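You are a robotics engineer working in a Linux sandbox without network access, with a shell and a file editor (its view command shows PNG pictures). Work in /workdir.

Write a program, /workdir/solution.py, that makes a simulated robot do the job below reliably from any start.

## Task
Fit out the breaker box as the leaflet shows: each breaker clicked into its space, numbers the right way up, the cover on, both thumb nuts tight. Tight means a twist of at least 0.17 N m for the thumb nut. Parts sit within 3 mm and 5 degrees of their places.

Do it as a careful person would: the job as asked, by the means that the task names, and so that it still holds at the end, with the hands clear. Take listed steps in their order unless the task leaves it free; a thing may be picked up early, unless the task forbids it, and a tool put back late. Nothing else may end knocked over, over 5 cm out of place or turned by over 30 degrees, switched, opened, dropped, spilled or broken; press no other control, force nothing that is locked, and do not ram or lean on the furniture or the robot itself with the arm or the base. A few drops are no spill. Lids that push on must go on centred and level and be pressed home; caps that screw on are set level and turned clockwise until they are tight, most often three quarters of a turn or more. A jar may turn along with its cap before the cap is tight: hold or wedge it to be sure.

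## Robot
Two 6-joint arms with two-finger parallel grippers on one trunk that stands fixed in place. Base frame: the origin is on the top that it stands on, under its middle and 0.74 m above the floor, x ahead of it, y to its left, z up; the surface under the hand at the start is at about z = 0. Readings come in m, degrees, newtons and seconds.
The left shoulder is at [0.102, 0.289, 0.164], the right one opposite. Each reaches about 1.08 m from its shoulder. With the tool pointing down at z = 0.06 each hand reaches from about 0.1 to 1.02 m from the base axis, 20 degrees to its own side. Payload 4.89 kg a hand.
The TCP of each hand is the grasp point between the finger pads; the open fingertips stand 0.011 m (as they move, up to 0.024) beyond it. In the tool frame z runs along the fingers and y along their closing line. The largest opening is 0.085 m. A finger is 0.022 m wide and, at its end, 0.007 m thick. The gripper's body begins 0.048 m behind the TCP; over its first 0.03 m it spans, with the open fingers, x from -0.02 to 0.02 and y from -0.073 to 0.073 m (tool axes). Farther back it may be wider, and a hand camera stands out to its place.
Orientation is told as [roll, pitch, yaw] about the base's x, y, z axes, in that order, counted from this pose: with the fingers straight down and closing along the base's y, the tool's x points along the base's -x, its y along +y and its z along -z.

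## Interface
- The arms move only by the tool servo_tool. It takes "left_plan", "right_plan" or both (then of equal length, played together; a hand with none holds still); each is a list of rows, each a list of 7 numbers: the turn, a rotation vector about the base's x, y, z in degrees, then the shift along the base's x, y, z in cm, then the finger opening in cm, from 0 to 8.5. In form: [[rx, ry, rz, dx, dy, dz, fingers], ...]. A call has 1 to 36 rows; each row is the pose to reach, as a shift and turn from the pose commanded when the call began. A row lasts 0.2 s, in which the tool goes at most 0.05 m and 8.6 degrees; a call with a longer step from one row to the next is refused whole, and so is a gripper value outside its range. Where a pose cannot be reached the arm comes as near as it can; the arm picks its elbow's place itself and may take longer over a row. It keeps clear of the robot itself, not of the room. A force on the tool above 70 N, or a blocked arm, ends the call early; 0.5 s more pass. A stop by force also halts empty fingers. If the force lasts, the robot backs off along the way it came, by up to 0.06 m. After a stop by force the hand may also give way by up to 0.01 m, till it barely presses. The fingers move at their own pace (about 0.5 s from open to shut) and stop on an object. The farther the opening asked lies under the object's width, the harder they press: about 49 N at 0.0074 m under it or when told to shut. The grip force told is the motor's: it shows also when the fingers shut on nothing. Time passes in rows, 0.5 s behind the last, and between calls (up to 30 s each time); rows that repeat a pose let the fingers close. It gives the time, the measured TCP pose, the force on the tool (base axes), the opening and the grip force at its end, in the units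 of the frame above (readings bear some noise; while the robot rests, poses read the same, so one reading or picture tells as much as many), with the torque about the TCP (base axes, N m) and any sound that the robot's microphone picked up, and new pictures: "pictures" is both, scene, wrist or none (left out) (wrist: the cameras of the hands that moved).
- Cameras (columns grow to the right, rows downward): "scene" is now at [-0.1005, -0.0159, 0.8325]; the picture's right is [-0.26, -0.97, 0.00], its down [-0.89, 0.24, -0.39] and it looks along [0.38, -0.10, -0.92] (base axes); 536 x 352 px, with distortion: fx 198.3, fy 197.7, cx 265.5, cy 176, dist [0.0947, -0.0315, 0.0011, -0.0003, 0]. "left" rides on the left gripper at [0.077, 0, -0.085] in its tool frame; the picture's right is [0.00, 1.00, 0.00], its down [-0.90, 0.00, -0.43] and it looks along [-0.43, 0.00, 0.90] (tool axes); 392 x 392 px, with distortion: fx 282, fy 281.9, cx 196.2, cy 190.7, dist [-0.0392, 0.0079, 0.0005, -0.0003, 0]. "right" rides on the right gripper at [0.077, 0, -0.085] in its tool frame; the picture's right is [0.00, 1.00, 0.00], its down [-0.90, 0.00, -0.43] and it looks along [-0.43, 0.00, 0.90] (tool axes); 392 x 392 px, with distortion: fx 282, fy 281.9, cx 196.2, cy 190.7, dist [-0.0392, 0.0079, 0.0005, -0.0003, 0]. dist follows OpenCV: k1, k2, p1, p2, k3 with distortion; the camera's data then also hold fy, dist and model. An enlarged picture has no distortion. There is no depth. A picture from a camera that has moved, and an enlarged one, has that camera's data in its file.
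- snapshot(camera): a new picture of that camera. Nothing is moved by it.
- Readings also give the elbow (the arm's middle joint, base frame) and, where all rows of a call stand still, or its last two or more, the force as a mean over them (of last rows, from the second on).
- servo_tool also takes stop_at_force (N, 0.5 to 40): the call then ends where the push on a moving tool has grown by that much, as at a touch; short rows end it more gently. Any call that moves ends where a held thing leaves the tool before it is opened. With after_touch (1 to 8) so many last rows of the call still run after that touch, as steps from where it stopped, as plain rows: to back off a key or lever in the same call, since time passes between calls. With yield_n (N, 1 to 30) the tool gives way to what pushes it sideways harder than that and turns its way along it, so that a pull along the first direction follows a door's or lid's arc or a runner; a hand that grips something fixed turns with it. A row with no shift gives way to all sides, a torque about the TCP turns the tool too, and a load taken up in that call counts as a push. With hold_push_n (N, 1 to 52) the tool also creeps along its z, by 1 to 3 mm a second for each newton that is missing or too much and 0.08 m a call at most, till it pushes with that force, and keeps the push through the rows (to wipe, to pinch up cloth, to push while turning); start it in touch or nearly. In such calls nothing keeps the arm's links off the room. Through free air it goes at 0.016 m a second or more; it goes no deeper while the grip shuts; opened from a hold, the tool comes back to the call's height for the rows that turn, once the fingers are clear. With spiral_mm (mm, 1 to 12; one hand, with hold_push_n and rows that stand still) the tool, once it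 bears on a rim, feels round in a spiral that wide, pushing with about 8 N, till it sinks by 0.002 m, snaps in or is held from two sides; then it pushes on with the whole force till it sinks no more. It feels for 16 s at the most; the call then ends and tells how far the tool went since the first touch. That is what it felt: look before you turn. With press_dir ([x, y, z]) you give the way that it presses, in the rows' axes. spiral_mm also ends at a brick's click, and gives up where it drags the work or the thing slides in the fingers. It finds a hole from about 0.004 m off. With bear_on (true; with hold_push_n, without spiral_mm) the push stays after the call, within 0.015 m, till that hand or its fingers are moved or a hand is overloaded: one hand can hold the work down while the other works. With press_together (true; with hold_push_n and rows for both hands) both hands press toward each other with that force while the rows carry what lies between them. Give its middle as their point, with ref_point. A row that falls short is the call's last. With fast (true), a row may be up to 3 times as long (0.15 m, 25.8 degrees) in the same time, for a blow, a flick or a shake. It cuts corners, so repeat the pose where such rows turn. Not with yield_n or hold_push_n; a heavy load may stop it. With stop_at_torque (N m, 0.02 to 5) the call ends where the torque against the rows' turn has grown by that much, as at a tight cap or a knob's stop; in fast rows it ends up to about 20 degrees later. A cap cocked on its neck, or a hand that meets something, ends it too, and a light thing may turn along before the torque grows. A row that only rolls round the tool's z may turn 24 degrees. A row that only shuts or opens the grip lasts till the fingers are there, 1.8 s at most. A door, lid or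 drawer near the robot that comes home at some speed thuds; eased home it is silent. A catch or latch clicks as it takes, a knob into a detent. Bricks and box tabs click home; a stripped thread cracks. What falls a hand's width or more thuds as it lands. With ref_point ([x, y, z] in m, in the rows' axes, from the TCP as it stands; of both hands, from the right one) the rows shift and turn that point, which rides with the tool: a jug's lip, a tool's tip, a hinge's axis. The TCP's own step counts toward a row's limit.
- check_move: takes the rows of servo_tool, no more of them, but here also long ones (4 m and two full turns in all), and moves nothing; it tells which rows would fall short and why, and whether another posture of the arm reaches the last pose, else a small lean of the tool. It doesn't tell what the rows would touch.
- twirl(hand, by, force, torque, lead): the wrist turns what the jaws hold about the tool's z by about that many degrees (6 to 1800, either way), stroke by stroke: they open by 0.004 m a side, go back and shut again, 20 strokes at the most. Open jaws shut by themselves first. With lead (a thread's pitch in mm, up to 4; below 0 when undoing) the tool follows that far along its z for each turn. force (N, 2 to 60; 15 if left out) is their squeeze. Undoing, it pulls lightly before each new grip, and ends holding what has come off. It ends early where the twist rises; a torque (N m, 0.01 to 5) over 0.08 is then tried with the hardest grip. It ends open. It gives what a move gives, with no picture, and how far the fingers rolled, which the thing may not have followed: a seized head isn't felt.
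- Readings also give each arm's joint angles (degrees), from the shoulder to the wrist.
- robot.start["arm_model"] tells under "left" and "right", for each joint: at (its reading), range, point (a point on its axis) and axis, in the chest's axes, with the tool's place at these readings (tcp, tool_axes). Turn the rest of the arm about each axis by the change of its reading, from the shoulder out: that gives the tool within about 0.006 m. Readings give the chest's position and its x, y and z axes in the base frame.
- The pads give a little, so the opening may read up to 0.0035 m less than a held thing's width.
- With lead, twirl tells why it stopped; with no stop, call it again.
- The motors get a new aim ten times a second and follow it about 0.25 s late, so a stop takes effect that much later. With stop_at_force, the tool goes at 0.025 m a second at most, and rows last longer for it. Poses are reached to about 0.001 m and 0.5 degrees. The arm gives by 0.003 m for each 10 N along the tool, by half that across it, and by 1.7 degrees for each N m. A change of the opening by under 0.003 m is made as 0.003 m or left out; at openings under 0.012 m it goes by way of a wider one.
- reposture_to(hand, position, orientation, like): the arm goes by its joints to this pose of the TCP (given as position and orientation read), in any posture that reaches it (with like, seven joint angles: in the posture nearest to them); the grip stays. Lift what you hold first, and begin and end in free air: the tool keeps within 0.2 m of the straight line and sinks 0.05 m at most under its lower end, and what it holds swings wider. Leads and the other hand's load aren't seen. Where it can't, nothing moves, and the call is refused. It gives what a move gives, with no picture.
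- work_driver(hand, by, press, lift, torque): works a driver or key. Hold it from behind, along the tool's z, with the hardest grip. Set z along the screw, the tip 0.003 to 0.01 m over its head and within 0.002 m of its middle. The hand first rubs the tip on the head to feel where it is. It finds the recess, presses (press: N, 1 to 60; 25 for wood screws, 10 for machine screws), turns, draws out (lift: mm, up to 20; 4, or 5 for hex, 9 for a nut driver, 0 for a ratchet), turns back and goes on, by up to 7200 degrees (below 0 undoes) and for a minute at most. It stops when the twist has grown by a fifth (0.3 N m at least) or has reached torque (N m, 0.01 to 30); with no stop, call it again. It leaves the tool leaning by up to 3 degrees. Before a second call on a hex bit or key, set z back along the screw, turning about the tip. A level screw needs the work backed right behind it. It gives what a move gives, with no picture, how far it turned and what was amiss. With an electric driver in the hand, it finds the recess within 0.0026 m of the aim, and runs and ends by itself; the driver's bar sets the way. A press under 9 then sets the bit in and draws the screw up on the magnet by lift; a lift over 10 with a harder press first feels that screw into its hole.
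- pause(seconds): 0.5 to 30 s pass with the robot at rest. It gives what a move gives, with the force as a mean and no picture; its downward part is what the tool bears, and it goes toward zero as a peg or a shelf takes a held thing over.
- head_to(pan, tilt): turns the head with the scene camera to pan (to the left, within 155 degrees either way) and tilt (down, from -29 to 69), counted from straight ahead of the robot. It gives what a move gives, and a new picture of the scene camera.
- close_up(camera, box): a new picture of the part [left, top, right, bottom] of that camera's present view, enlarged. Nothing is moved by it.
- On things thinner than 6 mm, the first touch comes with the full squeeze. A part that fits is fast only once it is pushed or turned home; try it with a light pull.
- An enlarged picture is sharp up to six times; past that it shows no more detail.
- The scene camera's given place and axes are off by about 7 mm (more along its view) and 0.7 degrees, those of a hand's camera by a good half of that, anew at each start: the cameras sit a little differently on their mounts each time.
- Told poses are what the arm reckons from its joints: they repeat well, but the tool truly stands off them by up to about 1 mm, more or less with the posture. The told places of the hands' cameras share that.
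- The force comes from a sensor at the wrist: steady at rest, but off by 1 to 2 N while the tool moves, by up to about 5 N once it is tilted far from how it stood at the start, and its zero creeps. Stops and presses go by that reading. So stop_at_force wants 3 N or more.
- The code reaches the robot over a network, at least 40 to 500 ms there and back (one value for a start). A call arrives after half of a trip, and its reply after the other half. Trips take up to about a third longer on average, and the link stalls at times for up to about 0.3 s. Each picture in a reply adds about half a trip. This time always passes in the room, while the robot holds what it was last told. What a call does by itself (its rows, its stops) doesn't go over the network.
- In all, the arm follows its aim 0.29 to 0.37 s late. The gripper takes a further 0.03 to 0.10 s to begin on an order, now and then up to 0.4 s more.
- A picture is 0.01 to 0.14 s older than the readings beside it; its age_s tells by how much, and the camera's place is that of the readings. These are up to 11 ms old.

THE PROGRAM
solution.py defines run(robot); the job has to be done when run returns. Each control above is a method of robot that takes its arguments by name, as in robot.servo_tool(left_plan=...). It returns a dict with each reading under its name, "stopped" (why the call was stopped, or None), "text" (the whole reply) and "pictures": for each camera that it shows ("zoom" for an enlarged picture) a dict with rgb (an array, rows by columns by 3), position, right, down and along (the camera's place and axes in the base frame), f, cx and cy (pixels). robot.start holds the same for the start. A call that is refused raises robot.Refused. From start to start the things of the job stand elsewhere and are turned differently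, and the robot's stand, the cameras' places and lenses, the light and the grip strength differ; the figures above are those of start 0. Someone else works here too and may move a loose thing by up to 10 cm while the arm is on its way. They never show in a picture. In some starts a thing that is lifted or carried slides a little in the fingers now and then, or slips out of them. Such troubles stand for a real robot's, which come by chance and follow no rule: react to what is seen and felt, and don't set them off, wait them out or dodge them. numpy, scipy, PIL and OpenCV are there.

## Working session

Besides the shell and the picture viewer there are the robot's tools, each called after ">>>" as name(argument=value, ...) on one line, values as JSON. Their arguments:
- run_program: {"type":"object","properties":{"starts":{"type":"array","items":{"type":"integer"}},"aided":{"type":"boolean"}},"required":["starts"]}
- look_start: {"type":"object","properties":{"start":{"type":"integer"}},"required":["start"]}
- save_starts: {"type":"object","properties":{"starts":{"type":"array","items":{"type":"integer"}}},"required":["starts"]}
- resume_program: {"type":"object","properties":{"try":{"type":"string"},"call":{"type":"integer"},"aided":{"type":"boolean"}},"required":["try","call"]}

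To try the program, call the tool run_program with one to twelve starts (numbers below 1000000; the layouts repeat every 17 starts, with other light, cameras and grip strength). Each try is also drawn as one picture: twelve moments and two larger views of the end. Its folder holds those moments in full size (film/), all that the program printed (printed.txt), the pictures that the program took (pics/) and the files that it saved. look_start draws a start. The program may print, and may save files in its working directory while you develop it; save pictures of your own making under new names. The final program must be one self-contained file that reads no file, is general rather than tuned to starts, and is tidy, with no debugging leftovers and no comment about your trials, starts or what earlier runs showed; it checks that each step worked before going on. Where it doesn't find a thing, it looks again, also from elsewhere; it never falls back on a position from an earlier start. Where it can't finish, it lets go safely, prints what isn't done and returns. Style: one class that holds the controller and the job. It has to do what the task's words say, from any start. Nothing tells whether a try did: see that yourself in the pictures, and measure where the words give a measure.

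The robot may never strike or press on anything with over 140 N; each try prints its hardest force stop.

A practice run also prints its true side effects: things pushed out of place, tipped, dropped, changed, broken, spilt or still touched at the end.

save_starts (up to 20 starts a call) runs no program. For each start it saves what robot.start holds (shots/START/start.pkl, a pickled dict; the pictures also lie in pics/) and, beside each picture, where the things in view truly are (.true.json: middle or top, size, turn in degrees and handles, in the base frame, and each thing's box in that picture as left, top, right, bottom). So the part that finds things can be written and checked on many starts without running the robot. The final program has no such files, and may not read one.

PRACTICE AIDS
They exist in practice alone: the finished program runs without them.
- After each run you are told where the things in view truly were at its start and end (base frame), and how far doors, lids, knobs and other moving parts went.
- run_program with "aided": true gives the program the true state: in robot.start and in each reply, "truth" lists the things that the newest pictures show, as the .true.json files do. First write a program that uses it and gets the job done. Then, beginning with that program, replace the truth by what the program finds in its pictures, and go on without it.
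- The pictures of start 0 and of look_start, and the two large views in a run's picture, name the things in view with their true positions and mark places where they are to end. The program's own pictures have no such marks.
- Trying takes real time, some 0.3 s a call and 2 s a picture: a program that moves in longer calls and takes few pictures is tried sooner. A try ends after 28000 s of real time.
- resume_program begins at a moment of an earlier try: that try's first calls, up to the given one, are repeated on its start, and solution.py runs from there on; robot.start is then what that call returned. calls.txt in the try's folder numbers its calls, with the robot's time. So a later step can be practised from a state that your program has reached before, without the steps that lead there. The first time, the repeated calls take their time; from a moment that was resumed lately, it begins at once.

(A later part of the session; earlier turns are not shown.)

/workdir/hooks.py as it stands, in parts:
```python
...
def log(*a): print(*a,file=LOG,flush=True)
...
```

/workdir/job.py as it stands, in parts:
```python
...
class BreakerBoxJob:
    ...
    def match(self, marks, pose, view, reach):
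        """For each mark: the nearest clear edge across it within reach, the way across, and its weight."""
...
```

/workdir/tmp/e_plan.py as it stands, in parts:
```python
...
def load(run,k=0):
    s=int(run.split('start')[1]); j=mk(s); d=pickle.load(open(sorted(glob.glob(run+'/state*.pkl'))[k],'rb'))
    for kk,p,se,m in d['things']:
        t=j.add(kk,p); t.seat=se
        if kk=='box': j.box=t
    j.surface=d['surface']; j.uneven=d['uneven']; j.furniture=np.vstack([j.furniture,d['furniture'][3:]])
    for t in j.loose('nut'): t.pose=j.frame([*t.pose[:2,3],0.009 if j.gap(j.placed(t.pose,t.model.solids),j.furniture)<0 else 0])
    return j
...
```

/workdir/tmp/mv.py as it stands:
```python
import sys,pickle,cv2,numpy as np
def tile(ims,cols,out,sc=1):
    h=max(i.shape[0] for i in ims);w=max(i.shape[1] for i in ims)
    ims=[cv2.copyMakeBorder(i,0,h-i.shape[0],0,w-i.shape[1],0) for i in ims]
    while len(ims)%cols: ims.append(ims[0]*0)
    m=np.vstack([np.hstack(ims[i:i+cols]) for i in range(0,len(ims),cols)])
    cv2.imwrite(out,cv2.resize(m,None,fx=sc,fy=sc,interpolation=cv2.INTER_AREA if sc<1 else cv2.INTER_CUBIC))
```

```bash
cd /workdir && grep -v "^      \*" runs/021_start30/log.txt | grep -v "^   \(refit\|hover\|grip\|load\|box\)" | cut -c1-230 | grep -v "^  File\|^    \|^Traceback\|^Runtime" | head -70
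```

```text
[6 17s] detect  1 v [1] ['leaflet@[547.6, -47.5, 135.3] tilt 61 m1.83']
[7 17s] detect  1 v [2] ['box@[319.0, 43.7, 27.5] tilt 0 m1.93']
[17 44s] calibrate right False 0.71/2290 0.71/2285 [319.0, 43.7, 0.0] 5.93
[22 61s] detect  1 v [8] ['leaflet@[540.6, -47.4, 135.2] tilt 61 m1.61']
[23 61s] detect  1 v [9] ['box@[319.0, 43.8, 27.5] tilt 0 m1.85']
[33 88s] calibrate right True 0.76/2255 [312.9, 44.0, 0.6] 5.44
[46 127s] calibrate left True 0.91/2396 [313.0, 43.1, 0.7] 5.63
[50 140s] detect  3 v [21] ['nut@[224.0, -233.8, 11.2] tilt 0 m1.99', 'cover@[343.8, -290.5, 39.1] tilt 0 m1.96', 'nut@[122.6, -220.8, 11.7] tilt 0 m1.95']
[51 140s] detect  7 v [22] ['single@[341.8, 174.4, 39.1] tilt 0 m1.86', 'single@[230.6, 241.9, 40.8] tilt 0 m1.76', 'ground-fault@[415.7, 271.4, 18.3] tilt 86 m1.73', 'double@[235.0, 392.1, 29.6] tilt 88 m1.65', 'single@[399.6, 38
[57 169s] detect  7 v [22, 23, 24, 25] ['single@[229.5, 241.6, 42.5] tilt 0 m1.85', 'ground-fault@[417.3, 271.9, 17.0] tilt 86 m1.73', 'double@[234.8, 392.6, 29.8] tilt 98 m1.68', 'single@[402.5, 387.5, 17.3] tilt 91 m1.66', 'grou
[57 169s] === install double [-25.4, 0.0, 11.0] real 521
[57 169s] plan left single@[229.5, 241.6, 42.5] tilt 0 w44 lean 0 to [560.0, 360.0] lean 0 up 1 cpu 1.6
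[61 204s] plan left single@[229.8, 241.5, 42.9] tilt 0 w44 lean 0 to [560.0, 360.0] lean 0 up 1 cpu 1.3
[76 231s] plan left ground-fault@[340.1, 230.8, 44.8] tilt 0 w44 lean 0 to [340.0, -100.0] lean 0 up 1 cpu 1.7
[80 238s] plan left ground-fault@[340.1, 230.8, 43.5] tilt 0 w44 lean 0 to [340.0, -100.0] lean 0 up 1 cpu 1.9
   INDUCED DROP row 12 of 13
[89 259s] MISHAP the ground-fault has slipped out  v 34 lost [340.0, -100.0, 74.0]
[101 289s] detect FALLEN ['ground-fault'] [0.18, 0.5, -0.26, 0.06] cpu 82 1 v [35, 36, 37, 38] ['ground-fault@[343.2, -103.1, 34.5] tilt 0 m1.60']
[101 289s] plan left ground-fault@[230.3, 179.7, 43.7] tilt 0 w44 lean 0 to [120.0, 180.0] lean 0 up 1 cpu 1.5
[107 339s] plan left ground-fault@[230.2, 180.1, 43.5] tilt 0 w44 lean 0 to [120.0, 180.0] lean 0 up 1 cpu 1.5
   INDUCED DROP row 3 of 5
[116 356s] MISHAP the ground-fault has slipped out  v 42 lost [120.0, 181.0, 75.0]
[129 386s] detect FALLEN ['ground-fault'] [-0.04, 0.28, 0.021, 0.341] cpu 80 1 v [43, 44, 45, 46] ['ground-fault@[152.3, 179.0, 39.4] tilt 8 m1.67']
[129 386s] plan left ground-fault@[152.3, 179.0, 39.4] tilt 8 w44 lean 8 to [120.0, 180.0] lean 0 up 1 cpu 1.5
[133 422s] plan left ground-fault@[153.0, 178.8, 39.8] tilt 9 w44 lean 9 to [120.0, 180.0] lean 0 up 1 cpu 1.3
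[148 448s] plan left single@[402.5, 387.5, 17.3] tilt 91 w76 lean 39 to [560.0, 280.0] lean 52 up 1 cpu 1.3
[152 457s] plan left single@[402.3, 387.1, 18.6] tilt 91 w76 lean 40 to [560.0, 280.0] lean 52 up 1 cpu 1.1
[168 488s] plan left single@[340.4, 174.0, 42.4] tilt 0 w44 lean 0 to [220.0, -120.0] lean 0 up 1 cpu 2.0
[172 502s] plan left single@[340.4, 174.3, 43.4] tilt 0 w44 lean 0 to [220.0, -120.0] lean 0 up 1 cpu 2.0
[187 530s] plan left ground-fault@[417.5, 271.5, 18.8] tilt 86 w76 lean 26 to [120.0, -140.0] lean 60 up 1 cpu 1.2
[191 538s] plan left ground-fault@[417.2, 271.8, 18.0] tilt 84 w76 lean 25 to [120.0, -140.0] lean 60 up 1 cpu 1.2
[206 574s] plan left ground-fault@[343.2, -103.1, 34.5] tilt 0 w44 lean 0 to [340.0, -100.0] lean 0 up 1 cpu 2.0
[210 585s] plan left ground-fault@[343.5, -103.3, 34.5] tilt 0 w44 lean 0 to [340.0, -100.0] lean 0 up 1 cpu 1.8
[225 613s] plan NONE ['double@[234.8, 392.6, 29.8] tilt 98']
[229 621s] plan NONE ['double@[235.3, 392.7, 30.3] tilt 98']
[229 621s] MISHAP no hand can take hold of the double  v 73 lost None
[233 629s] detect  1 v [74] ['double@[235.1, 392.1, 29.7] tilt 88 m1.68']
[233 629s] plan NONE ['double@[235.1, 392.1, 29.7] tilt 88']
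[237 643s] plan NONE ['double@[235.5, 392.5, 29.9] tilt 98']
[237 643s] MISHAP no hand can take hold of the double  v 76 lost None
[242 658s] detect  1 v [77] ['double@[235.1, 392.1, 29.6] tilt 88 m1.69']
[242 658s] plan NONE ['double@[235.1, 392.1, 29.6] tilt 88']
[246 671s] plan NONE ['double@[235.7, 392.7, 29.7] tilt 97']
[246 671s] MISHAP no hand can take hold of the double  v 79 lost None
[251 686s] detect  1 v [80] ['double@[235.1, 392.1, 29.7] tilt 88 m1.68']
[251 686s] plan NONE ['double@[235.1, 392.1, 29.7] tilt 88']
[255 700s] plan NONE ['double@[235.8, 392.5, 29.7] tilt 98']
[255 700s] MISHAP no hand can take hold of the double  v 82 lost None
[260 713s] detect  1 v [83] ['double@[235.1, 392.1, 29.7] tilt 88 m1.69']
[260 713s] plan NONE ['double@[235.1, 392.1, 29.7] tilt 88']
[264 727s] plan NONE ['double@[235.6, 392.4, 30.0] tilt 98']
[264 727s] MISHAP no hand can take hold of the double  v 85 lost None
[269 739s] detect  1 v [86] ['double@[235.0, 392.1, 29.7] tilt 88 m1.68']
[269 739s] plan NONE ['double@[235.0, 392.1, 29.7] tilt 88']
[273 752s] plan NONE ['double@[235.7, 392.4, 30.0] tilt 98']
[273 752s] MISHAP no hand can take hold of the double  v 88 lost None
[278 764s] detect  1 v [89] ['double@[235.1, 392.1, 29.7] tilt 88 m1.64']
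[278 764s] plan NONE ['double@[235.1, 392.1, 29.7] tilt 88']
[282 778s] plan NONE ['double@[235.7, 392.5, 29.8] tilt 98']
[282 778s] MISHAP no hand can take hold of the double  v 91 lost None
[287 793s] detect  1 v [92] ['double@[235.1, 392.1, 29.6] tilt 88 m1.69']
[287 793s] plan NONE ['double@[235.1, 392.1, 29.6] tilt 88']
[291 806s] plan NONE ['double@[235.6, 392.3, 29.9] tilt 98']
[291 806s] MISHAP no hand can take hold of the double  v 94 lost None
LookupError: no way was found to bring the double to its place

[295 818s] END real 2783
```

```bash
cd /workdir && cat > tmp/lg.sh <<'E'
#!/bin/bash
# lg.sh run from to
awk -v a=$2 -v b=$3 '{ if (match($0,/\[[0-9]+ [0-9]+s\]/)) { split(substr($0,RSTART+1,RLENGTH-2),p," "); n=p[1] } if (n>=a && n<=b) print }' runs/$1/log.txt | grep -v "^  File\|^    [a-z^~]\|^Traceback\|^Runtime\|^ *\^\|^ *~\|^$" | cut -c1-${4:-260}
E
chmod +x tmp/lg.sh; tmp/lg.sh 021_start28 310 505 | grep -v refit
```

```text
      * [319 726s] servo_tool left p [543.3, 364.8, 72.7] F [-0.1, -0.7, -1.1] T [0.07, -0.12, 0.03] open 44.1 ["stopped in row 9 (left hand): the force on the tool changed by as much as was asked; the commanded pose now lies on the row's line, as far along as
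[321 729s] plan left single@[554.3, 364.8, 34.3] tilt 0 w44 lean 0 SEAT cpu 0.0
[325 734s] plan left single@[553.7, 364.6, 34.5] tilt 0 w44 lean 0 SEAT cpu 0.0
   hover 0.86/129 v 97
   grip v98 0.82/100 marks 113 change [0.3, 0.1, 0.2] [0.0, -0.0, 0.0] open 44.1
      * [333 745s] servo_tool left p [553.4, 363.4, 129.7] F [-0.5, 0.1, -0.3] T [-0.01, -0.09, -0.02] open 0.0 ['stopped in row 5 (left hand): the held thing left the tool; the commanded pose is now the measured one']
[334 746s] MISHAP the single has slipped out  v 98 lost [553.0, 363.0, 94.0]
[345 769s] detect FALLEN ['single'] [0.393, 0.713, 0.203, 0.523] cpu 74 1 v [99, 100, 101, 102] ['single@[562.1, 371.1, 34.6] tilt 0 m1.59']
[345 769s] plan left single@[562.1, 371.1, 34.6] tilt 0 w44 lean 0 SEAT cpu 0.0
[349 804s] plan left single@[561.6, 371.4, 34.5] tilt 0 w44 lean 0 SEAT cpu 0.0
   hover 0.87/131 v 105
   grip v106 0.79/100 marks 94 change [-0.0, 0.1, 0.2] [0.0, -0.0, 0.0] open 44.1
      * [358 822s] servo_tool left p [-34.7, -88.0, 165.4] F [0.7, 0.2, -0.2] T [0.06, -0.1, 0.0] open 0.0 ['heard: thud', 'stopped in row 13 (left hand): the held thing left the tool; the commanded pose is now the measured one']
      * [359 823s] servo_tool left p [-34.7, -88.0, 165.4] F [1.0, -0.5, -0.5] T [-0.03, -0.17, 0.0] open 0.0 []
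[359 823s] MISHAP the single has slipped out  v 106 lost [286.0, 71.0, 131.0]
[368 844s] detect FALLEN ['single'] [0.126, 0.446, -0.089, 0.231] cpu 80 1 v [107, 108, 109, 110] ['single@[323.4, 151.6, 19.1] tilt 91 m1.71']
[368 844s] plan right single@[409.7, 391.3, 17.5] tilt 89 w76 lean 37 to [554.0, 384.0] lean 52 up 1 cpu 2.1
[374 905s] plan right single@[410.5, 391.7, 17.3] tilt 89 w76 lean 37 to [554.0, 384.0] lean 52 up 1 cpu 1.9
   hover 0.88/176 v 113
   grip v114 0.83/128 marks 125 change [-1.5, 0.1, 0.3] [0.0, 0.0, 0.0] open 76.0
   load v115 0.98/123 change [0.0, -0.0, 0.1] [-0.0, 0.1, 0.0] vs ideal [-1.5, 0.1, 0.3] [-0.0, 0.1, 0.0] open 76.0
      * [387 929s] servo_tool right p [544.3, 383.9, 32.7] F [0.8, -4.8, 1.6] T [0.47, 0.29, 0.63] open 76.0 ["stopped in row 9 (right hand): the force on the tool changed by as much as was asked; the commanded pose now lies on the row's line, as far along as 
[389 932s] plan left single@[554.3, 383.8, 34.2] tilt 0 w44 lean 0 SEAT cpu 0.0
[396 955s] plan left single@[554.5, 383.7, 34.5] tilt 0 w44 lean 0 SEAT cpu 0.0
   hover 0.89/128 v 118
   grip v119 0.85/100 marks 95 change [0.1, 0.1, 0.2] [0.0, -0.0, -0.0] open 44.1
   INDUCED DROP row 8 of 15
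      * [405 971s] servo_tool left p [-18.4, -105.6, 137.7] F [0.9, 0.2, 0.4] T [0.06, -0.12, -0.03] open 64.4 []
[405 971s] MISHAP the single has slipped out  v 119 lost [265.0, 85.0, 103.0]
[416 995s] detect FALLEN ['single'] [0.105, 0.425, -0.075, 0.245] cpu 77 1 v [120, 121, 122, 123] ['single@[316.7, 110.8, 76.4] tilt 33 m1.61']
[416 995s] plan left single@[316.7, 110.8, 76.4] tilt 33 w44 lean 33 to [554.0, 364.0] lean 0 up 1 cpu 1.9
[420 1030s] plan left single@[316.9, 110.8, 75.3] tilt 32 w44 lean 32 to [554.0, 364.0] lean 0 up 1 cpu 1.6
   hover 0.66/148 v 126
   grip v127 0.71/136 marks 98 change [-0.6, 0.1, 0.1] [0.0, -0.0, -0.0] open 44.1
   INDUCED DROP row 8 of 9
[429 1049s] MISHAP the single has slipped out  v 127 lost [555.0, 365.0, 74.0]
[440 1072s] detect FALLEN ['single'] [0.395, 0.715, 0.205, 0.525] cpu 71 1 v [128, 129, 130, 131] ['single@[570.5, 336.0, 34.5] tilt 0 m1.69']
[440 1072s] plan left single@[570.5, 336.0, 34.5] tilt 0 w44 lean 0 SEAT cpu 0.0
[444 1106s] plan left single@[570.3, 336.4, 34.5] tilt 0 w44 lean 0 SEAT cpu 0.0
   hover 0.89/131 v 134
   grip v135 0.83/100 marks 96 change [-0.3, 0.1, 0.2] [0.0, -0.0, 0.0] open 44.1
      * [453 1122s] servo_tool left p [38.6, 0.3, 162.1] F [0.2, -0.7, -1.4] T [-0.06, -0.04, 0.0] open 44.1 []
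   load v136 0.86/95 change [-1.0, -0.0, 0.0] [0.0, -0.8, 0.0] vs ideal [-1.2, 0.1, 1.2] [0.0, -0.7, 0.0] open 44.1
   box v136 0.81/614 change [-0.6, 0.0, -0.0] -0.07
      * [455 1124s] servo_tool left p [38.7, -0.2, 149.8] F [0.5, -0.7, -0.6] T [-0.09, -0.12, 0.0] open 44.1 []
      * [456 1129s] servo_tool left p [38.2, 0.0, 81.6] F [0.5, -0.8, 1.3] T [-0.11, -0.16, -0.01] open 44.1 ["stopped in row 25 (left hand): the force on the tool changed by as much as was asked; the commanded pose now lies on the row's line, as far along as 
      * [457 1131s] servo_tool left p [37.9, 0.5, 81.3] F [1.6, -3.6, 13.6] T [0.07, -0.05, -0.01] open 44.1 []
      * [458 1132s] servo_tool left p [38.2, 0.1, 80.3] F [3.3, -6.7, 24.5] T [0.21, -0.15, 0.02] open 44.1 ['heard: snap']
      * [459 1133s] servo_tool left p [38.5, -0.1, 80.3] F [1.8, -0.6, 1.0] T [-0.03, -0.2, 0.03] open 44.1 []
   box v137 0.80/861 change [0.1, -0.3, 0.0] 0.08
[462 1136s] === install single [63.5, 0.0, 11.0] real 3978
[462 1136s] plan left single@[322.7, 151.3, 19.2] tilt 93 w76 lean 14 to [524.0, 347.0] lean 15 up 0 cpu 2.7
[466 1145s] plan left single@[322.7, 151.7, 19.3] tilt 93 w76 lean 21 to [524.0, 347.0] lean 23 up 0 cpu 2.6
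   hover 0.92/123 v 140
   grip v141 0.91/97 marks 92 change [-0.8, 0.1, -0.2] [-0.0, -0.0, 0.0] open 76.0
   INDUCED DROP row 2 of 9
[475 1164s] MISHAP the single has slipped out  v 141 lost [454.0, 229.0, 70.0]
[486 1187s] detect FALLEN ['single'] [0.294, 0.614, 0.069, 0.389] cpu 75 1 v [142, 143, 144, 145] ['single@[399.0, 187.6, 20.7] tilt 90 m1.83']
[486 1187s] plan left single@[399.0, 187.6, 20.7] tilt 90 w76 lean 0 to [524.0, 347.0] lean 0 up 0 cpu 3.6
[490 1222s] plan left single@[399.0, 188.1, 20.9] tilt 90 w76 lean 0 to [524.0, 347.0] lean 0 up 0 cpu 3.2
   hover 0.97/118 v 148
   grip v149 0.87/84 marks 81 change [-0.5, 0.1, 0.2] [0.0, -0.0, -0.0] open 76.0
      * [499 1241s] servo_tool left p [546.6, 360.0, 60.5] F [-1.4, 0.4, 0.3] T [-0.03, -0.21, 0.0] open 16.8 ['stopped in row 7 (left hand): the held thing left the tool; the commanded pose is now the measured one']
[500 1242s] MISHAP the single has slipped out  v 149 lost [554.0, 364.0, 53.0]
```

```bash
cd /workdir && tmp/lg.sh 021_start22 30 760 200 | grep "plan\|MISHAP\|INDUCED\|FALLEN\|left the tool\|install" | sed 's/; the commanded pose.*//; s/ cpu [0-9.]*//' | awk '!/ plan /{print; last=""; next} {k=$4 substr($5,1,6); if (k!=last) print; last=k}' | cut -c1-170
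```

```text
[42 127s] === install double [-25.4, 0.0, 11.0] real 506
[42 127s] plan left double@[184.4, 348.2, 34.0] tilt 90 w76 lean 30 to [530.0, 325.0] lean 30 up 0
      * [55 181s] servo_tool left p [195.5, 348.6, 96.9] F [1.0, 0.0, -0.8] T [0.01, 0.2, 0.02] open 28.8 ['stopped in row 5 (left hand): the held thing left the tool
[56 183s] MISHAP the double has slipped out  v 22 lost [184.0, 348.0, 93.0]
[67 205s] detect FALLEN ['double'] [0.024, 0.344, 0.188, 0.508] 1 v [23, 24, 25, 26] ['double@[174.6, 340.4, 33.8] tilt 90 m1.75']
[67 205s] plan right double@[174.6, 340.4, 33.8] tilt 90 w76 lean 0 to [530.0, 325.0] lean 0 up 0
[90 295s] plan left double@[499.8, 342.1, 23.7] tilt 90 w76 lean 22 to [500.0, 342.0] lean 68 up 1
      * [105 334s] servo_tool left p [516.1, 372.1, 65.6] F [0.2, 6.0, 19.9] T [-0.61, 0.09, -0.01] open 20.9 ['stopped in row 7 (left hand): the held thing left the tool
[106 336s] MISHAP the double has slipped out  v 35 lost [511.0, 371.0, 63.0]
[117 360s] detect FALLEN ['double'] [0.351, 0.671, 0.211, 0.531] 1 v [36, 37, 38, 39] ['double@[505.4, 324.0, 25.1] tilt 90 m1.79']
[117 360s] plan left double@[505.4, 324.0, 25.1] tilt 90 w76 lean 30 to [500.0, 342.0] lean 60 up 1
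      * [147 443s] servo_tool left p [500.3, 342.0, 84.2] F [0.9, -0.1, 1.0] T [-0.16, 0.22, -0.01] open 9.9 ['stopped in row 5 (left hand): the held thing left the tool
[148 444s] MISHAP the double has slipped out  v 48 lost [500.0, 342.0, 49.0]
[160 469s] detect FALLEN ['double'] [0.34, 0.66, 0.182, 0.502] 1 v [49, 50, 51, 52] ['double@[500.7, 343.1, 34.5] tilt 0 m1.73']
[160 469s] plan left double@[500.7, 343.1, 34.5] tilt 0 w44 lean 0 SEAT
[184 542s] === install ground-fault [-88.9, 0.0, 11.0] real 2076
[184 542s] plan left ground-fault@[331.0, 277.5, 43.2] tilt 0 w44 lean 0 SEAT
[206 579s] === install ground-fault [12.7, 0.0, 11.0] real 2193
[206 579s] plan left ground-fault@[323.8, 219.1, 42.8] tilt 0 w44 lean 0 SEAT
[229 617s] === install ground-fault [88.9, 0.0, 11.0] real 2297
[229 617s] plan left ground-fault@[219.3, 156.7, 20.9] tilt 90 w76 lean 37 to [500.0, 342.0] lean 52 up 1
      * [242 649s] servo_tool left p [494.7, 352.4, 101.3] F [-1.4, 1.0, -0.5] T [-0.19, -0.1, 0.01] open 24.4 ['stopped in row 24 (left hand): the held thing left the to
[243 650s] MISHAP the ground-fault has slipped out  v 74 lost [500.0, 343.0, 103.0]
[254 672s] detect FALLEN ['ground-fault'] [0.34, 0.66, 0.183, 0.503] 1 v [75, 76, 77, 78] ['ground-fault@[494.5, 338.0, 12.4] tilt 90 m1.78']
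[254 672s] plan left ground-fault@[494.5, 338.0, 12.4] tilt 90 w76 lean 53 to [500.0, 342.0] lean 38 up 1
   INDUCED DROP row 5 of 21
[267 726s] MISHAP the ground-fault has slipped out  v 82 lost [462.0, 330.0, 68.0]
[278 748s] detect FALLEN ['ground-fault'] [0.302, 0.622, 0.17, 0.49] 1 v [83, 84, 85, 86] ['ground-fault@[473.2, 337.3, 12.4] tilt 90 m1.80']
[278 748s] plan left ground-fault@[473.2, 337.3, 12.4] tilt 90 w76 lean 37 to [500.0, 342.0] lean 52 up 1
      * [309 832s] servo_tool left p [500.3, 342.3, 128.9] F [0.7, 0.1, -0.8] T [-0.02, 0.09, -0.01] open 0.0 ['stopped in row 4 (left hand): the held thing left the tool
[310 834s] MISHAP the ground-fault has slipped out  v 95 lost [501.0, 342.0, 93.0]
[321 856s] detect FALLEN ['ground-fault'] [0.341, 0.661, 0.182, 0.502] 1 v [96, 97, 98, 99] ['ground-fault@[508.1, 335.0, 34.5] tilt 0 m1.74']
[321 856s] plan left ground-fault@[508.1, 335.0, 34.5] tilt 0 w44 lean 0 SEAT
[345 927s] === install single [-63.5, 0.0, 11.0] real 3341
[345 927s] plan left single@[215.9, 243.3, 42.7] tilt 0 w44 lean 0 SEAT
[368 966s] === install single [38.1, 0.0, 11.0] real 3443
[368 966s] plan left single@[343.5, 148.9, 20.6] tilt 90 w76 lean 0 to [483.0, 372.0] lean 0 up 0
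      * [380 992s] servo_tool left p [342.0, 156.9, 88.2] F [0.1, -0.1, -0.9] T [0.07, 0.06, -0.01] open 0.4 ['stopped in row 5 (left hand): the held thing left the tool
[381 994s] MISHAP the single has slipped out  v 115 lost [344.0, 149.0, 81.0]
[393 1020s] detect FALLEN ['single'] [0.184, 0.504, -0.011, 0.309] 1 v [116, 117, 118, 119] ['single@[346.9, 149.0, 21.0] tilt 90 m1.73']
[393 1020s] plan left single@[341.6, 373.5, 18.5] tilt 93 w76 lean 10 to [530.0, 345.0] lean 8 up 0
[454 1152s] === install single [63.5, 0.0, 11.0] real 4024
[454 1152s] plan left single@[346.9, 149.0, 21.0] tilt 90 w76 lean 0 to [483.0, 372.0] lean 0 up 0
      * [467 1180s] servo_tool left p [487.5, 328.2, 63.4] F [0.3, 0.0, -1.2] T [0.01, 0.07, -0.01] open 0.0 ['stopped in row 6 (left hand): the held thing left the tool
[468 1182s] MISHAP the single has slipped out  v 139 lost [491.0, 321.0, 56.0]
[480 1206s] detect FALLEN ['single'] [0.331, 0.651, 0.161, 0.481] 1 v [140, 141, 142, 143] ['single@[447.1, 246.4, 12.4] tilt 90 m1.93']
[480 1206s] plan left single@[447.1, 246.4, 12.4] tilt 90 w76 lean 0 to [483.0, 372.0] lean 0 up 0
   INDUCED DROP row 3 of 4
[493 1260s] MISHAP the single has slipped out  v 147 lost [500.0, 343.0, 52.0]
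[504 1283s] detect FALLEN ['single'] [0.34, 0.66, 0.183, 0.503] 1 v [148, 149, 150, 151] ['single@[500.5, 334.0, 12.4] tilt 90 m1.83']
[504 1283s] plan left single@[500.5, 334.0, 12.4] tilt 90 w76 lean 30 to [500.0, 342.0] lean 60 up 1
   INDUCED DROP row 12 of 22
      * [536 1367s] servo_tool left p [-377.7, -32.8, 136.4] F [-0.9, 0.0, -0.3] T [-0.12, 0.09, -0.01] open 0.0 ['stopped in row 5 (left hand): the held thing left the t
[537 1368s] MISHAP the single has slipped out  v 160 lost [479.0, 279.0, 102.0]
[548 1391s] detect FALLEN ['single'] [0.319, 0.639, 0.119, 0.439] 1 v [161, 162, 163, 164] ['single@[509.7, 339.6, 12.4] tilt 90 m1.73']
[548 1391s] plan left single@[509.7, 339.6, 12.4] tilt 90 w76 lean 38 to [500.0, 342.0] lean 52 up 1
   INDUCED DROP row 12 of 22
[581 1482s] MISHAP the single has slipped out  v 173 lost [421.0, 92.0, 126.0]
[591 1507s] detect FALLEN ['single'] [0.261, 0.581, -0.068, 0.252] 1 v [174, 175, 176, 177] ['single@[426.2, 108.2, 34.5] tilt 0 m1.77']
[591 1507s] plan left single@[426.2, 108.2, 34.5] tilt 0 w44 lean 0 SEAT
   INDUCED DROP row 12 of 13
[604 1558s] MISHAP the single has slipped out  v 181 lost [273.0, -111.0, 127.0]
[614 1585s] detect FALLEN ['single'] [0.113, 0.433, -0.271, 0.049] 1 v [182, 183, 184, 185] ['single@[303.8, -162.0, 63.7] tilt 66 m1.71']
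[614 1585s] plan left single@[303.8, -162.0, 63.7] tilt 66 w25 lean 46 to [200.0, -218.0] lean 23 up 1
[620 1635s] plan NONE ['single@[304.6, -161.1, 63.7] tilt 66']
[620 1635s] MISHAP no hand can take hold of the single  v 187 lost None
[635 1680s] detect FALLEN ['single'] [0.147, 0.467, -0.218, 0.102] 1 v [194, 195, 196, 197] ['single@[304.0, -161.9, 63.6] tilt 66 m1.58']
[635 1680s] plan left single@[304.0, -161.9, 63.6] tilt 66 w25 lean 46 to [200.0, -218.0] lean 23 up 1
[642 1737s] plan NONE ['single@[304.5, -161.2, 63.4] tilt 67']
[642 1737s] MISHAP no hand can take hold of the single  v 199 lost None
[657 1785s] detect FALLEN ['single'] [0.147, 0.467, -0.218, 0.102] 1 v [206, 207, 208, 209] ['single@[303.7, -162.1, 63.6] tilt 66 m1.67']
[657 1785s] plan left single@[303.7, -162.1, 63.6] tilt 66 w25 lean 45 to [200.0, -218.0] lean 23 up 1
[663 1834s] plan NONE ['single@[304.4, -161.4, 63.2] tilt 66']
[663 1834s] MISHAP no hand can take hold of the single  v 211 lost None
[678 1882s] detect FALLEN ['single'] [0.147, 0.467, -0.218, 0.102] 1 v [218, 219, 220, 221] ['single@[303.7, -161.9, 63.6] tilt 66 m1.65']
[678 1882s] plan left single@[303.7, -161.9, 63.6] tilt 66 w25 lean 46 to [200.0, -218.0] lean 23 up 1
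[699 1959s] plan right single@[200.0, -217.9, 34.4] tilt 0 w44 lean 0 SEAT
   INDUCED DROP row 7 of 11
[714 1996s] MISHAP the single has slipped out  v 230 lost [265.0, -114.0, 124.0]
[724 2019s] detect FALLEN ['single'] [0.105, 0.425, -0.274, 0.046] 1 v [231, 232, 233, 234] ['single@[276.5, -113.6, 49.2] tilt 153 m1.21']
[724 2019s] plan NONE ['single@[276.5, -113.6, 49.2] tilt 153']
[736 2077s] detect FALLEN ['single'] [0.117, 0.437, -0.274, 0.046] 1 v [237, 238, 239, 240] []
[751 2148s] detect FALLEN ['single'] [0.147, 0.467, -0.218, 0.102] 1 v [247, 248, 249, 250] []
```

```bash
cd /workdir && cat off.py; cat tmp/e_plan.py; cat mont.py | head -40
```

```text
import pickle,numpy as np,time,glob,cv2,importlib,sys
from job import *
np.set_printoptions(precision=3,suppress=True,linewidth=200)
def mk(start=0):
    class R: pass
    R.start=pickle.load(open(f'/workdir/shots/{start%17}/start.pkl','rb'))
    j=BreakerBoxJob(R); j.state=dict(j.state)
    for a in j.arms: setq(j,a,j.parking(a))
    return j
def setq(j,a,q,opening=0.085):
    T=j.forward(a,q)[0]; d=np.degrees(q)
    j.state[a.name+'_joint angles']=[d[0],d[1],0,*d[2:]]; j.state[a.name+'_position']=T[:3,3]
    j.state[a.name+'_orientation']=Rotation.from_matrix((T@j.TOOL_DOWN)[:3,:3]).as_euler('xyz',degrees=True); a.aim=T; j.state[a.name+'_opening']=opening
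def view(j,run,i,mount=False):
    d=pickle.load(open(f'{run}/v{i:03d}.pkl','rb'))
    cam={'left':j.arms[0],'right':j.arms[1],'scene':j.head}[d['camera']]
    if mount: cam.mount=d['mount']
    d['robot']=np.vstack([j.mast[:-1],d['robot'][3:]]) if d['robot'][2,2]>0.8 else d['robot']
    v=Record(camera=cam,holder=d['holder'],focal=d['focal'],centre=d['centre'],rgb=d['rgb'],robot=d['robot'],truth=d['truth'],id=i,things=d['things'])
    return j.develop(v)
sys.path.insert(0,'/workdir/tmp')
from mv import tile
def draw(j,v,items,sc=2,others=None):
    im=cv2.resize(v.rgb[:,:,::-1],None,fx=sc,fy=sc,interpolation=cv2.INTER_CUBIC); im=(255*(im/255.)**0.8).astype(np.uint8)
    for k,(m,p) in enumerate(items):
        o=np.vstack([j.table]+[j.placed(q,n.solids) for i,(n,q) in enumerate(items) if i!=k])
        mk_=j.visible_marks(m,p,v,o)
        for u in j.project(v,j.carry(p,mk_[:,:3]))[0]: cv2.circle(im,tuple(np.round(((u+.5)*sc-.5)*8).astype(int)),8,[(0,255,0),(0,0,255),(255,0,255),(255,255,0),(0,255,255),(255,80,0),(0,140,255)][k%7],-1,cv2.LINE_AA,3)
    return im
def yaw(p): return np.degrees(np.arctan2(p[1,0],p[0,0]))
def truth(run,n): return [t for t in pickle.load(open(run+'/truth.pkl','rb')) if t['name'].endswith(n)]
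def calmk(s):
    c=pickle.load(open('/workdir/tmp/cal.pkl','rb'))[s]; j=mk(s)
    for cam,m,w in zip([*j.arms,j.head],c['mounts'],c['wood']): cam.mount=m; cam.wood=w
    j.box=j.add('box',c['box']); return j,f'/workdir/runs/010_start{s}'
DATA=[0,1,2,3,5,6,7,9,10,12,13]
import sys; sys.path.insert(0,'/workdir')
from off import *
def load(run,k=0):
    s=int(run.split('start')[1]); j=mk(s); d=pickle.load(open(sorted(glob.glob(run+'/state*.pkl'))[k],'rb'))
    for kk,p,se,m in d['things']:
        t=j.add(kk,p); t.seat=se
        if kk=='box': j.box=t
    j.surface=d['surface']; j.uneven=d['uneven']; j.furniture=np.vstack([j.furniture,d['furniture'][3:]])
    for t in j.loose('nut'): t.pose=j.frame([*t.pose[:2,3],0.009 if j.gap(j.placed(t.pose,t.model.solids),j.furniture)<0 else 0])
    return j
def simulate(j,tag,steps=None):
    out=[]
    for name,kind,seats in steps or j.steps():
        for n in range(8):
            t0=time.time(); m=j.plan(j.loose(kind),seats)
            if m is None: out.append('NONE:'+kind+str([ (j.middle(t)*1000).round(0) for t in j.loose(kind)])); print(tag,' '.join(out)); return
            a,t=m.arm,m.thing; T=t.pose@m.grasp.pose; w=j.access(a,t,t.pose,m.grasp,j.obstacles(t)); bad=''
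            setq(j,j.other(a),j.parking(a)); a.grip=w.opening
            if not j.route(a,w.hover): bad+='!hover'
            setq(j,a,w.above,m.grasp.width); a.load=Record(thing=t,pose=np.linalg.inv(m.grasp.pose))
            dest=m.place if m.seat is None else j.box.pose@m.seat
            q=j.inverse(a,j.shifted(dest@m.grasp.pose,(0,0,0.08 if kind in j.BREAKERS and m.seat is not None else 0.04 if kind!='nut' else 0.03)))
            way=j.route(a,q) if q is not None else None
            if not way: bad+='!carry'
            else:
                top=max(p[2,3] for u,v in zip(way,way[1:]) for _,p in j.sweep(a,u,v)) if len(way)>1 else 0
                if top>0.2: bad+='^%.0f'%(top*1000)
            setq(j,a,q); a.load=None; t.pose=dest; t.moved=True
            lean=lambda T:np.degrees(np.arccos(min(1,-T[2,2])))
            out.append(a.name[0].upper()+t.kind[0]+('*' if m.seat is not None else '(w%.0f %.0f>%.0f%s@%.0f,%.0f)'%(m.grasp.width*1000,lean(T),lean(dest@m.grasp.pose),'' if dest[2,2]>.9 else ' lie',*dest[:2,3]*1000))+bad+('[%.0fs]'%(time.time()-t0) if time.time()-t0>5 else ''))
            if m.seat is not None: t.seat=m.seat; break
    print(tag,' '.join(out),flush=True)
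if __name__=='__main__':
    for run in sys.argv[1:]: simulate(load(run),run[5:])
import sys,cv2,numpy as np
# mont.py out cols scale files...
out,cols,sc=sys.argv[1],int(sys.argv[2]),float(sys.argv[3])
ims=[]
for f in sys.argv[4:]:
    im=cv2.imread(f)
    if im is None: continue
    im=cv2.resize(im,None,fx=sc,fy=sc,interpolation=cv2.INTER_CUBIC if sc>1 else cv2.INTER_AREA)
    cv2.putText(im,'/'.join(f.split('/')[-3:])[:-4].replace('runs/','').replace('/pics',''),(3,14),0,0.45,(0,255,255),1); ims.append(im)
h=max(i.shape[0] for i in ims);w=max(i.shape[1] for i in ims)
ims=[cv2.copyMakeBorder(i,0,h-i.shape[0],0,w-i.shape[1],0) for i in ims]
while len(ims)%cols: ims.append(ims[0]*0)
cv2.imwrite(out,np.vstack([np.hstack(ims[i:i+cols]) for i in range(0,len(ims),cols)]))
```

```bash
cd /workdir && cat > tmp/vv.py <<'E'
# vv.py out cols scale run:id ...
import sys,pickle,cv2,numpy as np
out,cols,sc=sys.argv[1],int(sys.argv[2]),float(sys.argv[3]); ims=[]
for a in sys.argv[4:]:
    r,i=a.split(':'); r=r if '_' in r else '021_start'+r
    d=pickle.load(open('/workdir/runs/%s/v%03d.pkl'%(r,int(i)),'rb')); im=d['rgb'][:,:,::-1]
    im=cv2.resize(im,None,fx=sc*392/im.shape[0],fy=sc*392/im.shape[0],interpolation=cv2.INTER_CUBIC); im=(255*(im/255.)**0.75).astype(np.uint8)
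    cv2.putText(im,a,(3,14),0,0.45,(0,255,255),1); ims.append(im)
h=max(i.shape[0] for i in ims);w=max(i.shape[1] for i in ims)
ims=[cv2.copyMakeBorder(i,0,h-i.shape[0],0,w-i.shape[1],0) for i in ims]
while len(ims)%cols: ims.append(ims[0]*0)
cv2.imwrite(out,np.vstack([np.hstack(ims[i:i+cols]) for i in range(0,len(ims),cols)]))
E
tmp/lg.sh 021_start33 275 420 200 | grep "plan\|MISHAP\|INDUCED\|FALLEN\|left the tool\|install" | cut -c1-190; echo; tmp/lg.sh 021_start32 590 720 200 | grep "plan\|MISHAP\|INDUCED\|detect\|left the tool\|install\|confirm" | cut -c1-190; echo;  tmp/lg.sh 021_start23 40 110 200 | grep "plan\|MISHAP\|INDUCED\|detect\|left the tool\|install\|confirm" | cut -c1-190
```

```text
[284 782s] detect FALLEN ['ground-fault', 'ground-fault'] [0.14, 0.46, -0.203, 0.117] cpu 82 2 v [87, 88, 89, 90] ['ground-fault@[386.1, 22.9, 96.4] tilt 13 m1.48']
[284 782s] plan left ground-fault@[386.1, 22.9, 96.4] tilt 13 w44 lean 13 SEAT cpu 0.0
[289 830s] plan left ground-fault@[384.8, 23.6, 97.5] tilt 13 w44 lean 13 SEAT cpu 0.0
   INDUCED DROP row 3 of 4
[298 851s] MISHAP the ground-fault has slipped out  v 94 lost [301.0, -42.0, 126.0]
[308 878s] detect FALLEN ['ground-fault', 'ground-fault'] [0.141, 0.461, -0.202, 0.118] cpu 81 2 v [95, 96, 97, 98] ['ground-fault@[300.2, -110.8, 37.5] tilt 95 m1.55']
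[308 878s] plan left single@[420.6, 157.1, 16.8] tilt 95 w76 lean 5 to [556.0, 329.0] lean 8 up 0 cpu 6.4
[313 925s] plan left single@[419.7, 156.9, 15.6] tilt 95 w76 lean 5 to [556.0, 329.0] lean 8 up 0 cpu 5.7
[328 954s] plan left single@[222.1, 224.8, 43.7] tilt 0 w44 lean 0 to [176.0, 64.0] lean 0 up 1 cpu 6.6
[332 967s] plan left single@[222.3, 224.6, 42.8] tilt 0 w44 lean 0 to [176.0, 64.0] lean 0 up 1 cpu 5.7
[347 998s] plan left single@[332.3, 366.6, 19.3] tilt 92 w76 lean 12 to [546.0, 246.0] lean 8 up 0 cpu 6.6
[351 1011s] plan left single@[331.7, 366.4, 19.5] tilt 93 w76 lean 12 to [546.0, 246.0] lean 8 up 0 cpu 5.9
[366 1040s] plan NONE ['ground-fault@[300.2, -110.8, 37.5] tilt 95']
[371 1063s] plan NONE ['ground-fault@[301.3, -111.7, 38.1] tilt 96']
[371 1063s] MISHAP no hand can take hold of the ground-fault  v 115 lost None
[376 1076s] plan left ground-fault@[342.0, 158.5, 20.6] tilt 88 w44 lean 65 to [156.0, -196.0] lean 23 up 1 cpu 1.0
[380 1099s] plan left ground-fault@[339.6, 158.4, 20.5] tilt 90 w44 lean 67 to [156.0, -196.0] lean 23 up 1 cpu 0.6
   INDUCED DROP row 30 of 31
[389 1131s] MISHAP the ground-fault has slipped out  v 123 lost [157.0, -196.0, 75.0]
[402 1163s] detect FALLEN ['ground-fault'] [-0.003, 0.317, -0.356, -0.036] cpu 77 1 v [124, 125, 126, 127] ['ground-fault@[153.0, -194.1, 34.9] tilt 0 m1.42']
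[402 1163s] plan right ground-fault@[153.0, -194.1, 34.9] tilt 0 w44 lean 0 SEAT cpu 0.0
[406 1198s] plan right ground-fault@[153.6, -194.9, 35.0] tilt 0 w44 lean 0 SEAT cpu 0.0

[590 1515s] === install nut [0.0, 68.0, 58.0] real 5153
[590 1515s] plan right nut@[149.6, -188.4, 10.5] tilt 0 w25 lean 0 SEAT cpu 0.2
[594 1523s] plan right nut@[150.7, -188.4, 8.4] tilt 0 w25 lean 0 SEAT cpu 0.2
   INDUCED DROP row 6 of 9
[603 1541s] MISHAP the nut has slipped out  v 177 lost [345.0, 65.0, 96.0]
[615 1569s] detect FALLEN ['nut'] [0.185, 0.505, -0.095, 0.225] cpu 72 1 v [178, 179, 180, 181] ['nut@[289.1, -62.4, 73.3] tilt 142 m1.32']
[615 1569s] plan left nut@[215.1, -333.9, 17.9] tilt 0 w25 lean 0 SEAT cpu 0.2
[619 1607s] plan left nut@[214.5, -332.7, 16.7] tilt 0 w25 lean 0 SEAT cpu 0.2
      * [628 1623s] servo_tool left p [257.7, -27.4, 123.6] F [-0.4, 0.7, -0.3] T [-0.06, 0.08, 0.04] open 0.0 ['stopped in row 4 (left hand): the held thing left the tool; the commanded pos
[629 1625s] MISHAP the nut has slipped out  v 185 lost [309.0, -206.0, 103.0]
[641 1656s] detect FALLEN ['nut'] [0.149, 0.469, -0.366, -0.046] cpu 66 1 v [186, 187, 188, 189] ['nut@[229.6, -253.1, 12.6] tilt 0 m1.78']
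[641 1656s] plan right nut@[229.6, -253.1, 12.6] tilt 0 w25 lean 0 to [160.0, -180.0] lean 0 up 1 cpu 5.8
[645 1692s] plan NONE ['nut@[289.1, -62.4, 73.3] tilt 142', 'nut@[229.6, -252.4, 17.9] tilt 180']
[649 1728s] detect  1 v [192, 193] []
[658 1757s] detect FALLEN ['nut'] [0.129, 0.449, -0.222, 0.098] cpu 67 1 v [194, 195, 196, 197] ['nut@[289.5, -63.0, 71.0] tilt 83 m1.25']
[658 1757s] plan NONE ['nut@[229.6, -252.4, 17.9] tilt 180', 'nut@[289.5, -63.0, 71.0] tilt 83']
[662 1792s] plan NONE ['nut@[229.6, -252.4, 17.9] tilt 180', 'nut@[290.1, -62.5, 72.9] tilt 84']
[662 1792s] MISHAP no hand can take hold of the nut  v 199 lost None
[664 1830s] detect  2 v [200] ['nut@[232.1, -254.5, 11.8] tilt 180 m1.72', 'nut@[230.4, -253.6, 11.7] tilt 0 m1.68']
[664 1830s] plan NONE ['nut@[232.1, -254.5, 11.8] tilt 180', 'nut@[230.4, -253.6, 11.7] tilt 0']
[669 1863s] detect  1 v [201, 202] []
[678 1889s] detect FALLEN ['nut'] [0.072, 0.392, -0.414, -0.094] cpu 67 1 v [203, 204, 205, 206] ['nut@[229.0, -253.2, 13.5] tilt 0 m1.75']
[678 1889s] plan NONE ['nut@[229.0, -252.3, 12.1] tilt 0', 'nut@[229.0, -253.2, 13.5] tilt 0']
[682 1926s] plan NONE ['nut@[230.1, -252.0, 8.0] tilt 0', 'nut@[229.7, -252.3, 17.4] tilt 180']
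[686 1949s] plan NONE ['nut@[230.1, -252.0, 8.0] tilt 0', 'nut@[229.8, -252.2, 18.1] tilt 180']
[686 1949s] MISHAP no hand can take hold of the nut  v 210 lost None
[690 1978s] detect  2 v [211] ['nut@[232.1, -254.6, 11.7] tilt 180 m1.80', 'nut@[230.2, -253.6, 11.6] tilt 0 m1.71']
[690 1978s] plan NONE ['nut@[232.1, -254.6, 11.7] tilt 180', 'nut@[230.2, -253.6, 11.6] tilt 0']
[695 2008s] detect  1 v [212, 213] []
[704 2032s] detect FALLEN ['nut'] [0.072, 0.392, -0.415, -0.095] cpu 51 1 v [214, 215, 216, 217] ['nut@[228.9, -253.4, 13.5] tilt 0 m1.73']
[704 2032s] plan NONE ['nut@[229.1, -252.6, 12.2] tilt 0', 'nut@[228.9, -253.4, 13.5] tilt 0']
[708 2070s] plan NONE ['nut@[229.4, -252.6, 8.0] tilt 0', 'nut@[229.6, -252.5, 17.4] tilt 180']
[712 2091s] plan NONE ['nut@[229.4, -252.6, 8.0] tilt 0', 'nut@[229.9, -252.3, 17.9] tilt 180']
[712 2091s] MISHAP no hand can take hold of the nut  v 221 lost None
[716 2121s] detect  2 v [222] ['nut@[232.1, -254.4, 11.6] tilt 180 m1.77', 'nut@[230.3, -253.4, 11.7] tilt 0 m1.68']
[716 2121s] plan NONE ['nut@[232.1, -254.4, 11.6] tilt 180', 'nut@[230.3, -253.4, 11.7] tilt 0']

[42 137s] detect  7 v [15, 16, 17, 18] ['ground-fault@[248.7, 133.7, 17.7] tilt 101 m1.72', 'double@[204.8, 339.6, 34.2] tilt 90 m1.71', 'ground-fault@[426.2, 309.6, 12.6] tilt 90 m1.62', 'g
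[42 137s] === install double [-25.4, 0.0, 11.0] real 513
[42 137s] plan right double@[204.8, 339.6, 34.2] tilt 90 w76 lean 15 to [533.0, 355.0] lean 15 up 0 cpu 1.7
[49 199s] plan right double@[204.6, 339.2, 33.5] tilt 90 w76 lean 15 to [533.0, 355.0] lean 15 up 0 cpu 1.6
   INDUCED DROP row 5 of 11
[58 221s] MISHAP the double has slipped out  v 22 lost [466.0, 380.0, 77.0]
[61 226s] MISHAP the right arm has no free way  v 22 lost None
[64 242s] detect  1 v [23] []
[65 242s] detect  1 v [24] []
[66 242s] detect  1 v [25] []
[67 242s] detect  1 v [26] []
[68 242s] detect  1 v [27] []
[69 242s] detect  1 v [28] []
[76 279s] detect FALLEN ['double'] [0.126, 0.446, -0.243, 0.077] cpu 82 1 v [29, 30, 31, 32] ['double@[286.2, -101.5, 57.5] tilt 175 m1.16']
[76 279s] plan right double@[286.2, -101.5, 57.5] tilt 175 w50 lean 28 to [533.0, 355.0] lean 60 up 0 cpu 2.5
[80 316s] detect  1 v [33, 34] []
[88 347s] detect FALLEN ['double'] [0.126, 0.446, -0.261, 0.059] cpu 81 1 v [35, 36, 37, 38] []
[90 386s] detect  1 v [39] []
[91 386s] detect  1 v [40] []
[92 386s] detect  1 v [41] []
[93 386s] detect  1 v [42] []
[94 386s] detect  1 v [43] []
[95 386s] detect  1 v [44] []
[102 424s] detect FALLEN ['double'] [0.126, 0.446, -0.243, 0.077] cpu 78 1 v [45, 46, 47, 48] ['double@[222.1, -90.5, 44.7] tilt 172 m1.22']
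[102 424s] plan right double@[222.1, -90.5, 44.7] tilt 172 w50 lean 46 to [53.0, -185.0] lean 38 up 0 cpu 5.9
[106 460s] detect  1 v [49, 50] []
```

```bash
cd /workdir && ls runs/021_start25 | grep -v "^v[0-9]" | head -30; tail -8 runs/021_start25/calls.txt | cut -c1-300; awk '/^\[407 /,0' runs/021_start25/log.txt | head -50 | cut -c1-220
```

```text
calls.txt
film
film.png
log.txt
pics
printed.txt
solution.py
start.pkl
state0043.pkl
state0194.pkl
state0216.pkl
state0239.pkl
state0325.pkl
state0348.pkl
state0391.pkl
403 1035.8 s servo_tool
404 1036.2 s close_up
405 1038.3 s servo_tool
406 1040.0 s servo_tool
407 1045.3 s servo_tool
408 1046.6 s servo_tool
409 1048.3 s servo_tool
410 1050.1 s servo_tool
[407 1045s] MISHAP the single has slipped out  v 117 lost [418.0, 404.0, 76.0]
[410 1050s] MISHAP the right arm has no free way  v 117 lost None
[410 1050s] MISHAP the right arm has no free way  v 117 lost None
[410 1050s] MISHAP the right arm has no free way  v 117 lost None
[410 1050s] MISHAP the right arm has no free way  v 117 lost None
[410 1050s] MISHAP the right arm has no free way  v 117 lost None
[410 1050s] MISHAP the right arm has no free way  v 117 lost None
[410 1050s] MISHAP the right arm has no free way  v 117 lost None
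[410 1050s] MISHAP the right arm has no free way  v 117 lost None
[410 1050s] MISHAP the right arm has no free way  v 117 lost None
[410 1050s] MISHAP the right arm has no free way  v 117 lost None
[410 1050s] MISHAP the right arm has no free way  v 117 lost None
[410 1050s] MISHAP the right arm has no free way  v 117 lost None
[410 1050s] MISHAP the right arm has no free way  v 117 lost None
Traceback (most recent call last):
  File "solution.py", line 1654, in work
    self.install(*left[0][1:])
    ~~~~~~~~~~~~^^^^^^^^^^^^^^
  File "solution.py", line 1761, in install
    return super().install(kind,seats)
           ~~~~~~~~~~~~~~~^^^^^^^^^^^^
  File "solution.py", line 1632, in install
    raise LookupError(f"no way was found to bring the {kind} to its place")
LookupError: no way was found to bring the single to its place

[410 1050s] MISHAP the right arm has no free way  v 117 lost None
[410 1050s] END real 3637
```

```bash
cd /workdir && python tmp/vv.py tmp/a.png 4 1 30:72 30:73 33:114 33:115 32:190 32:198 22:232 22:233
```

```text
(no output)
```

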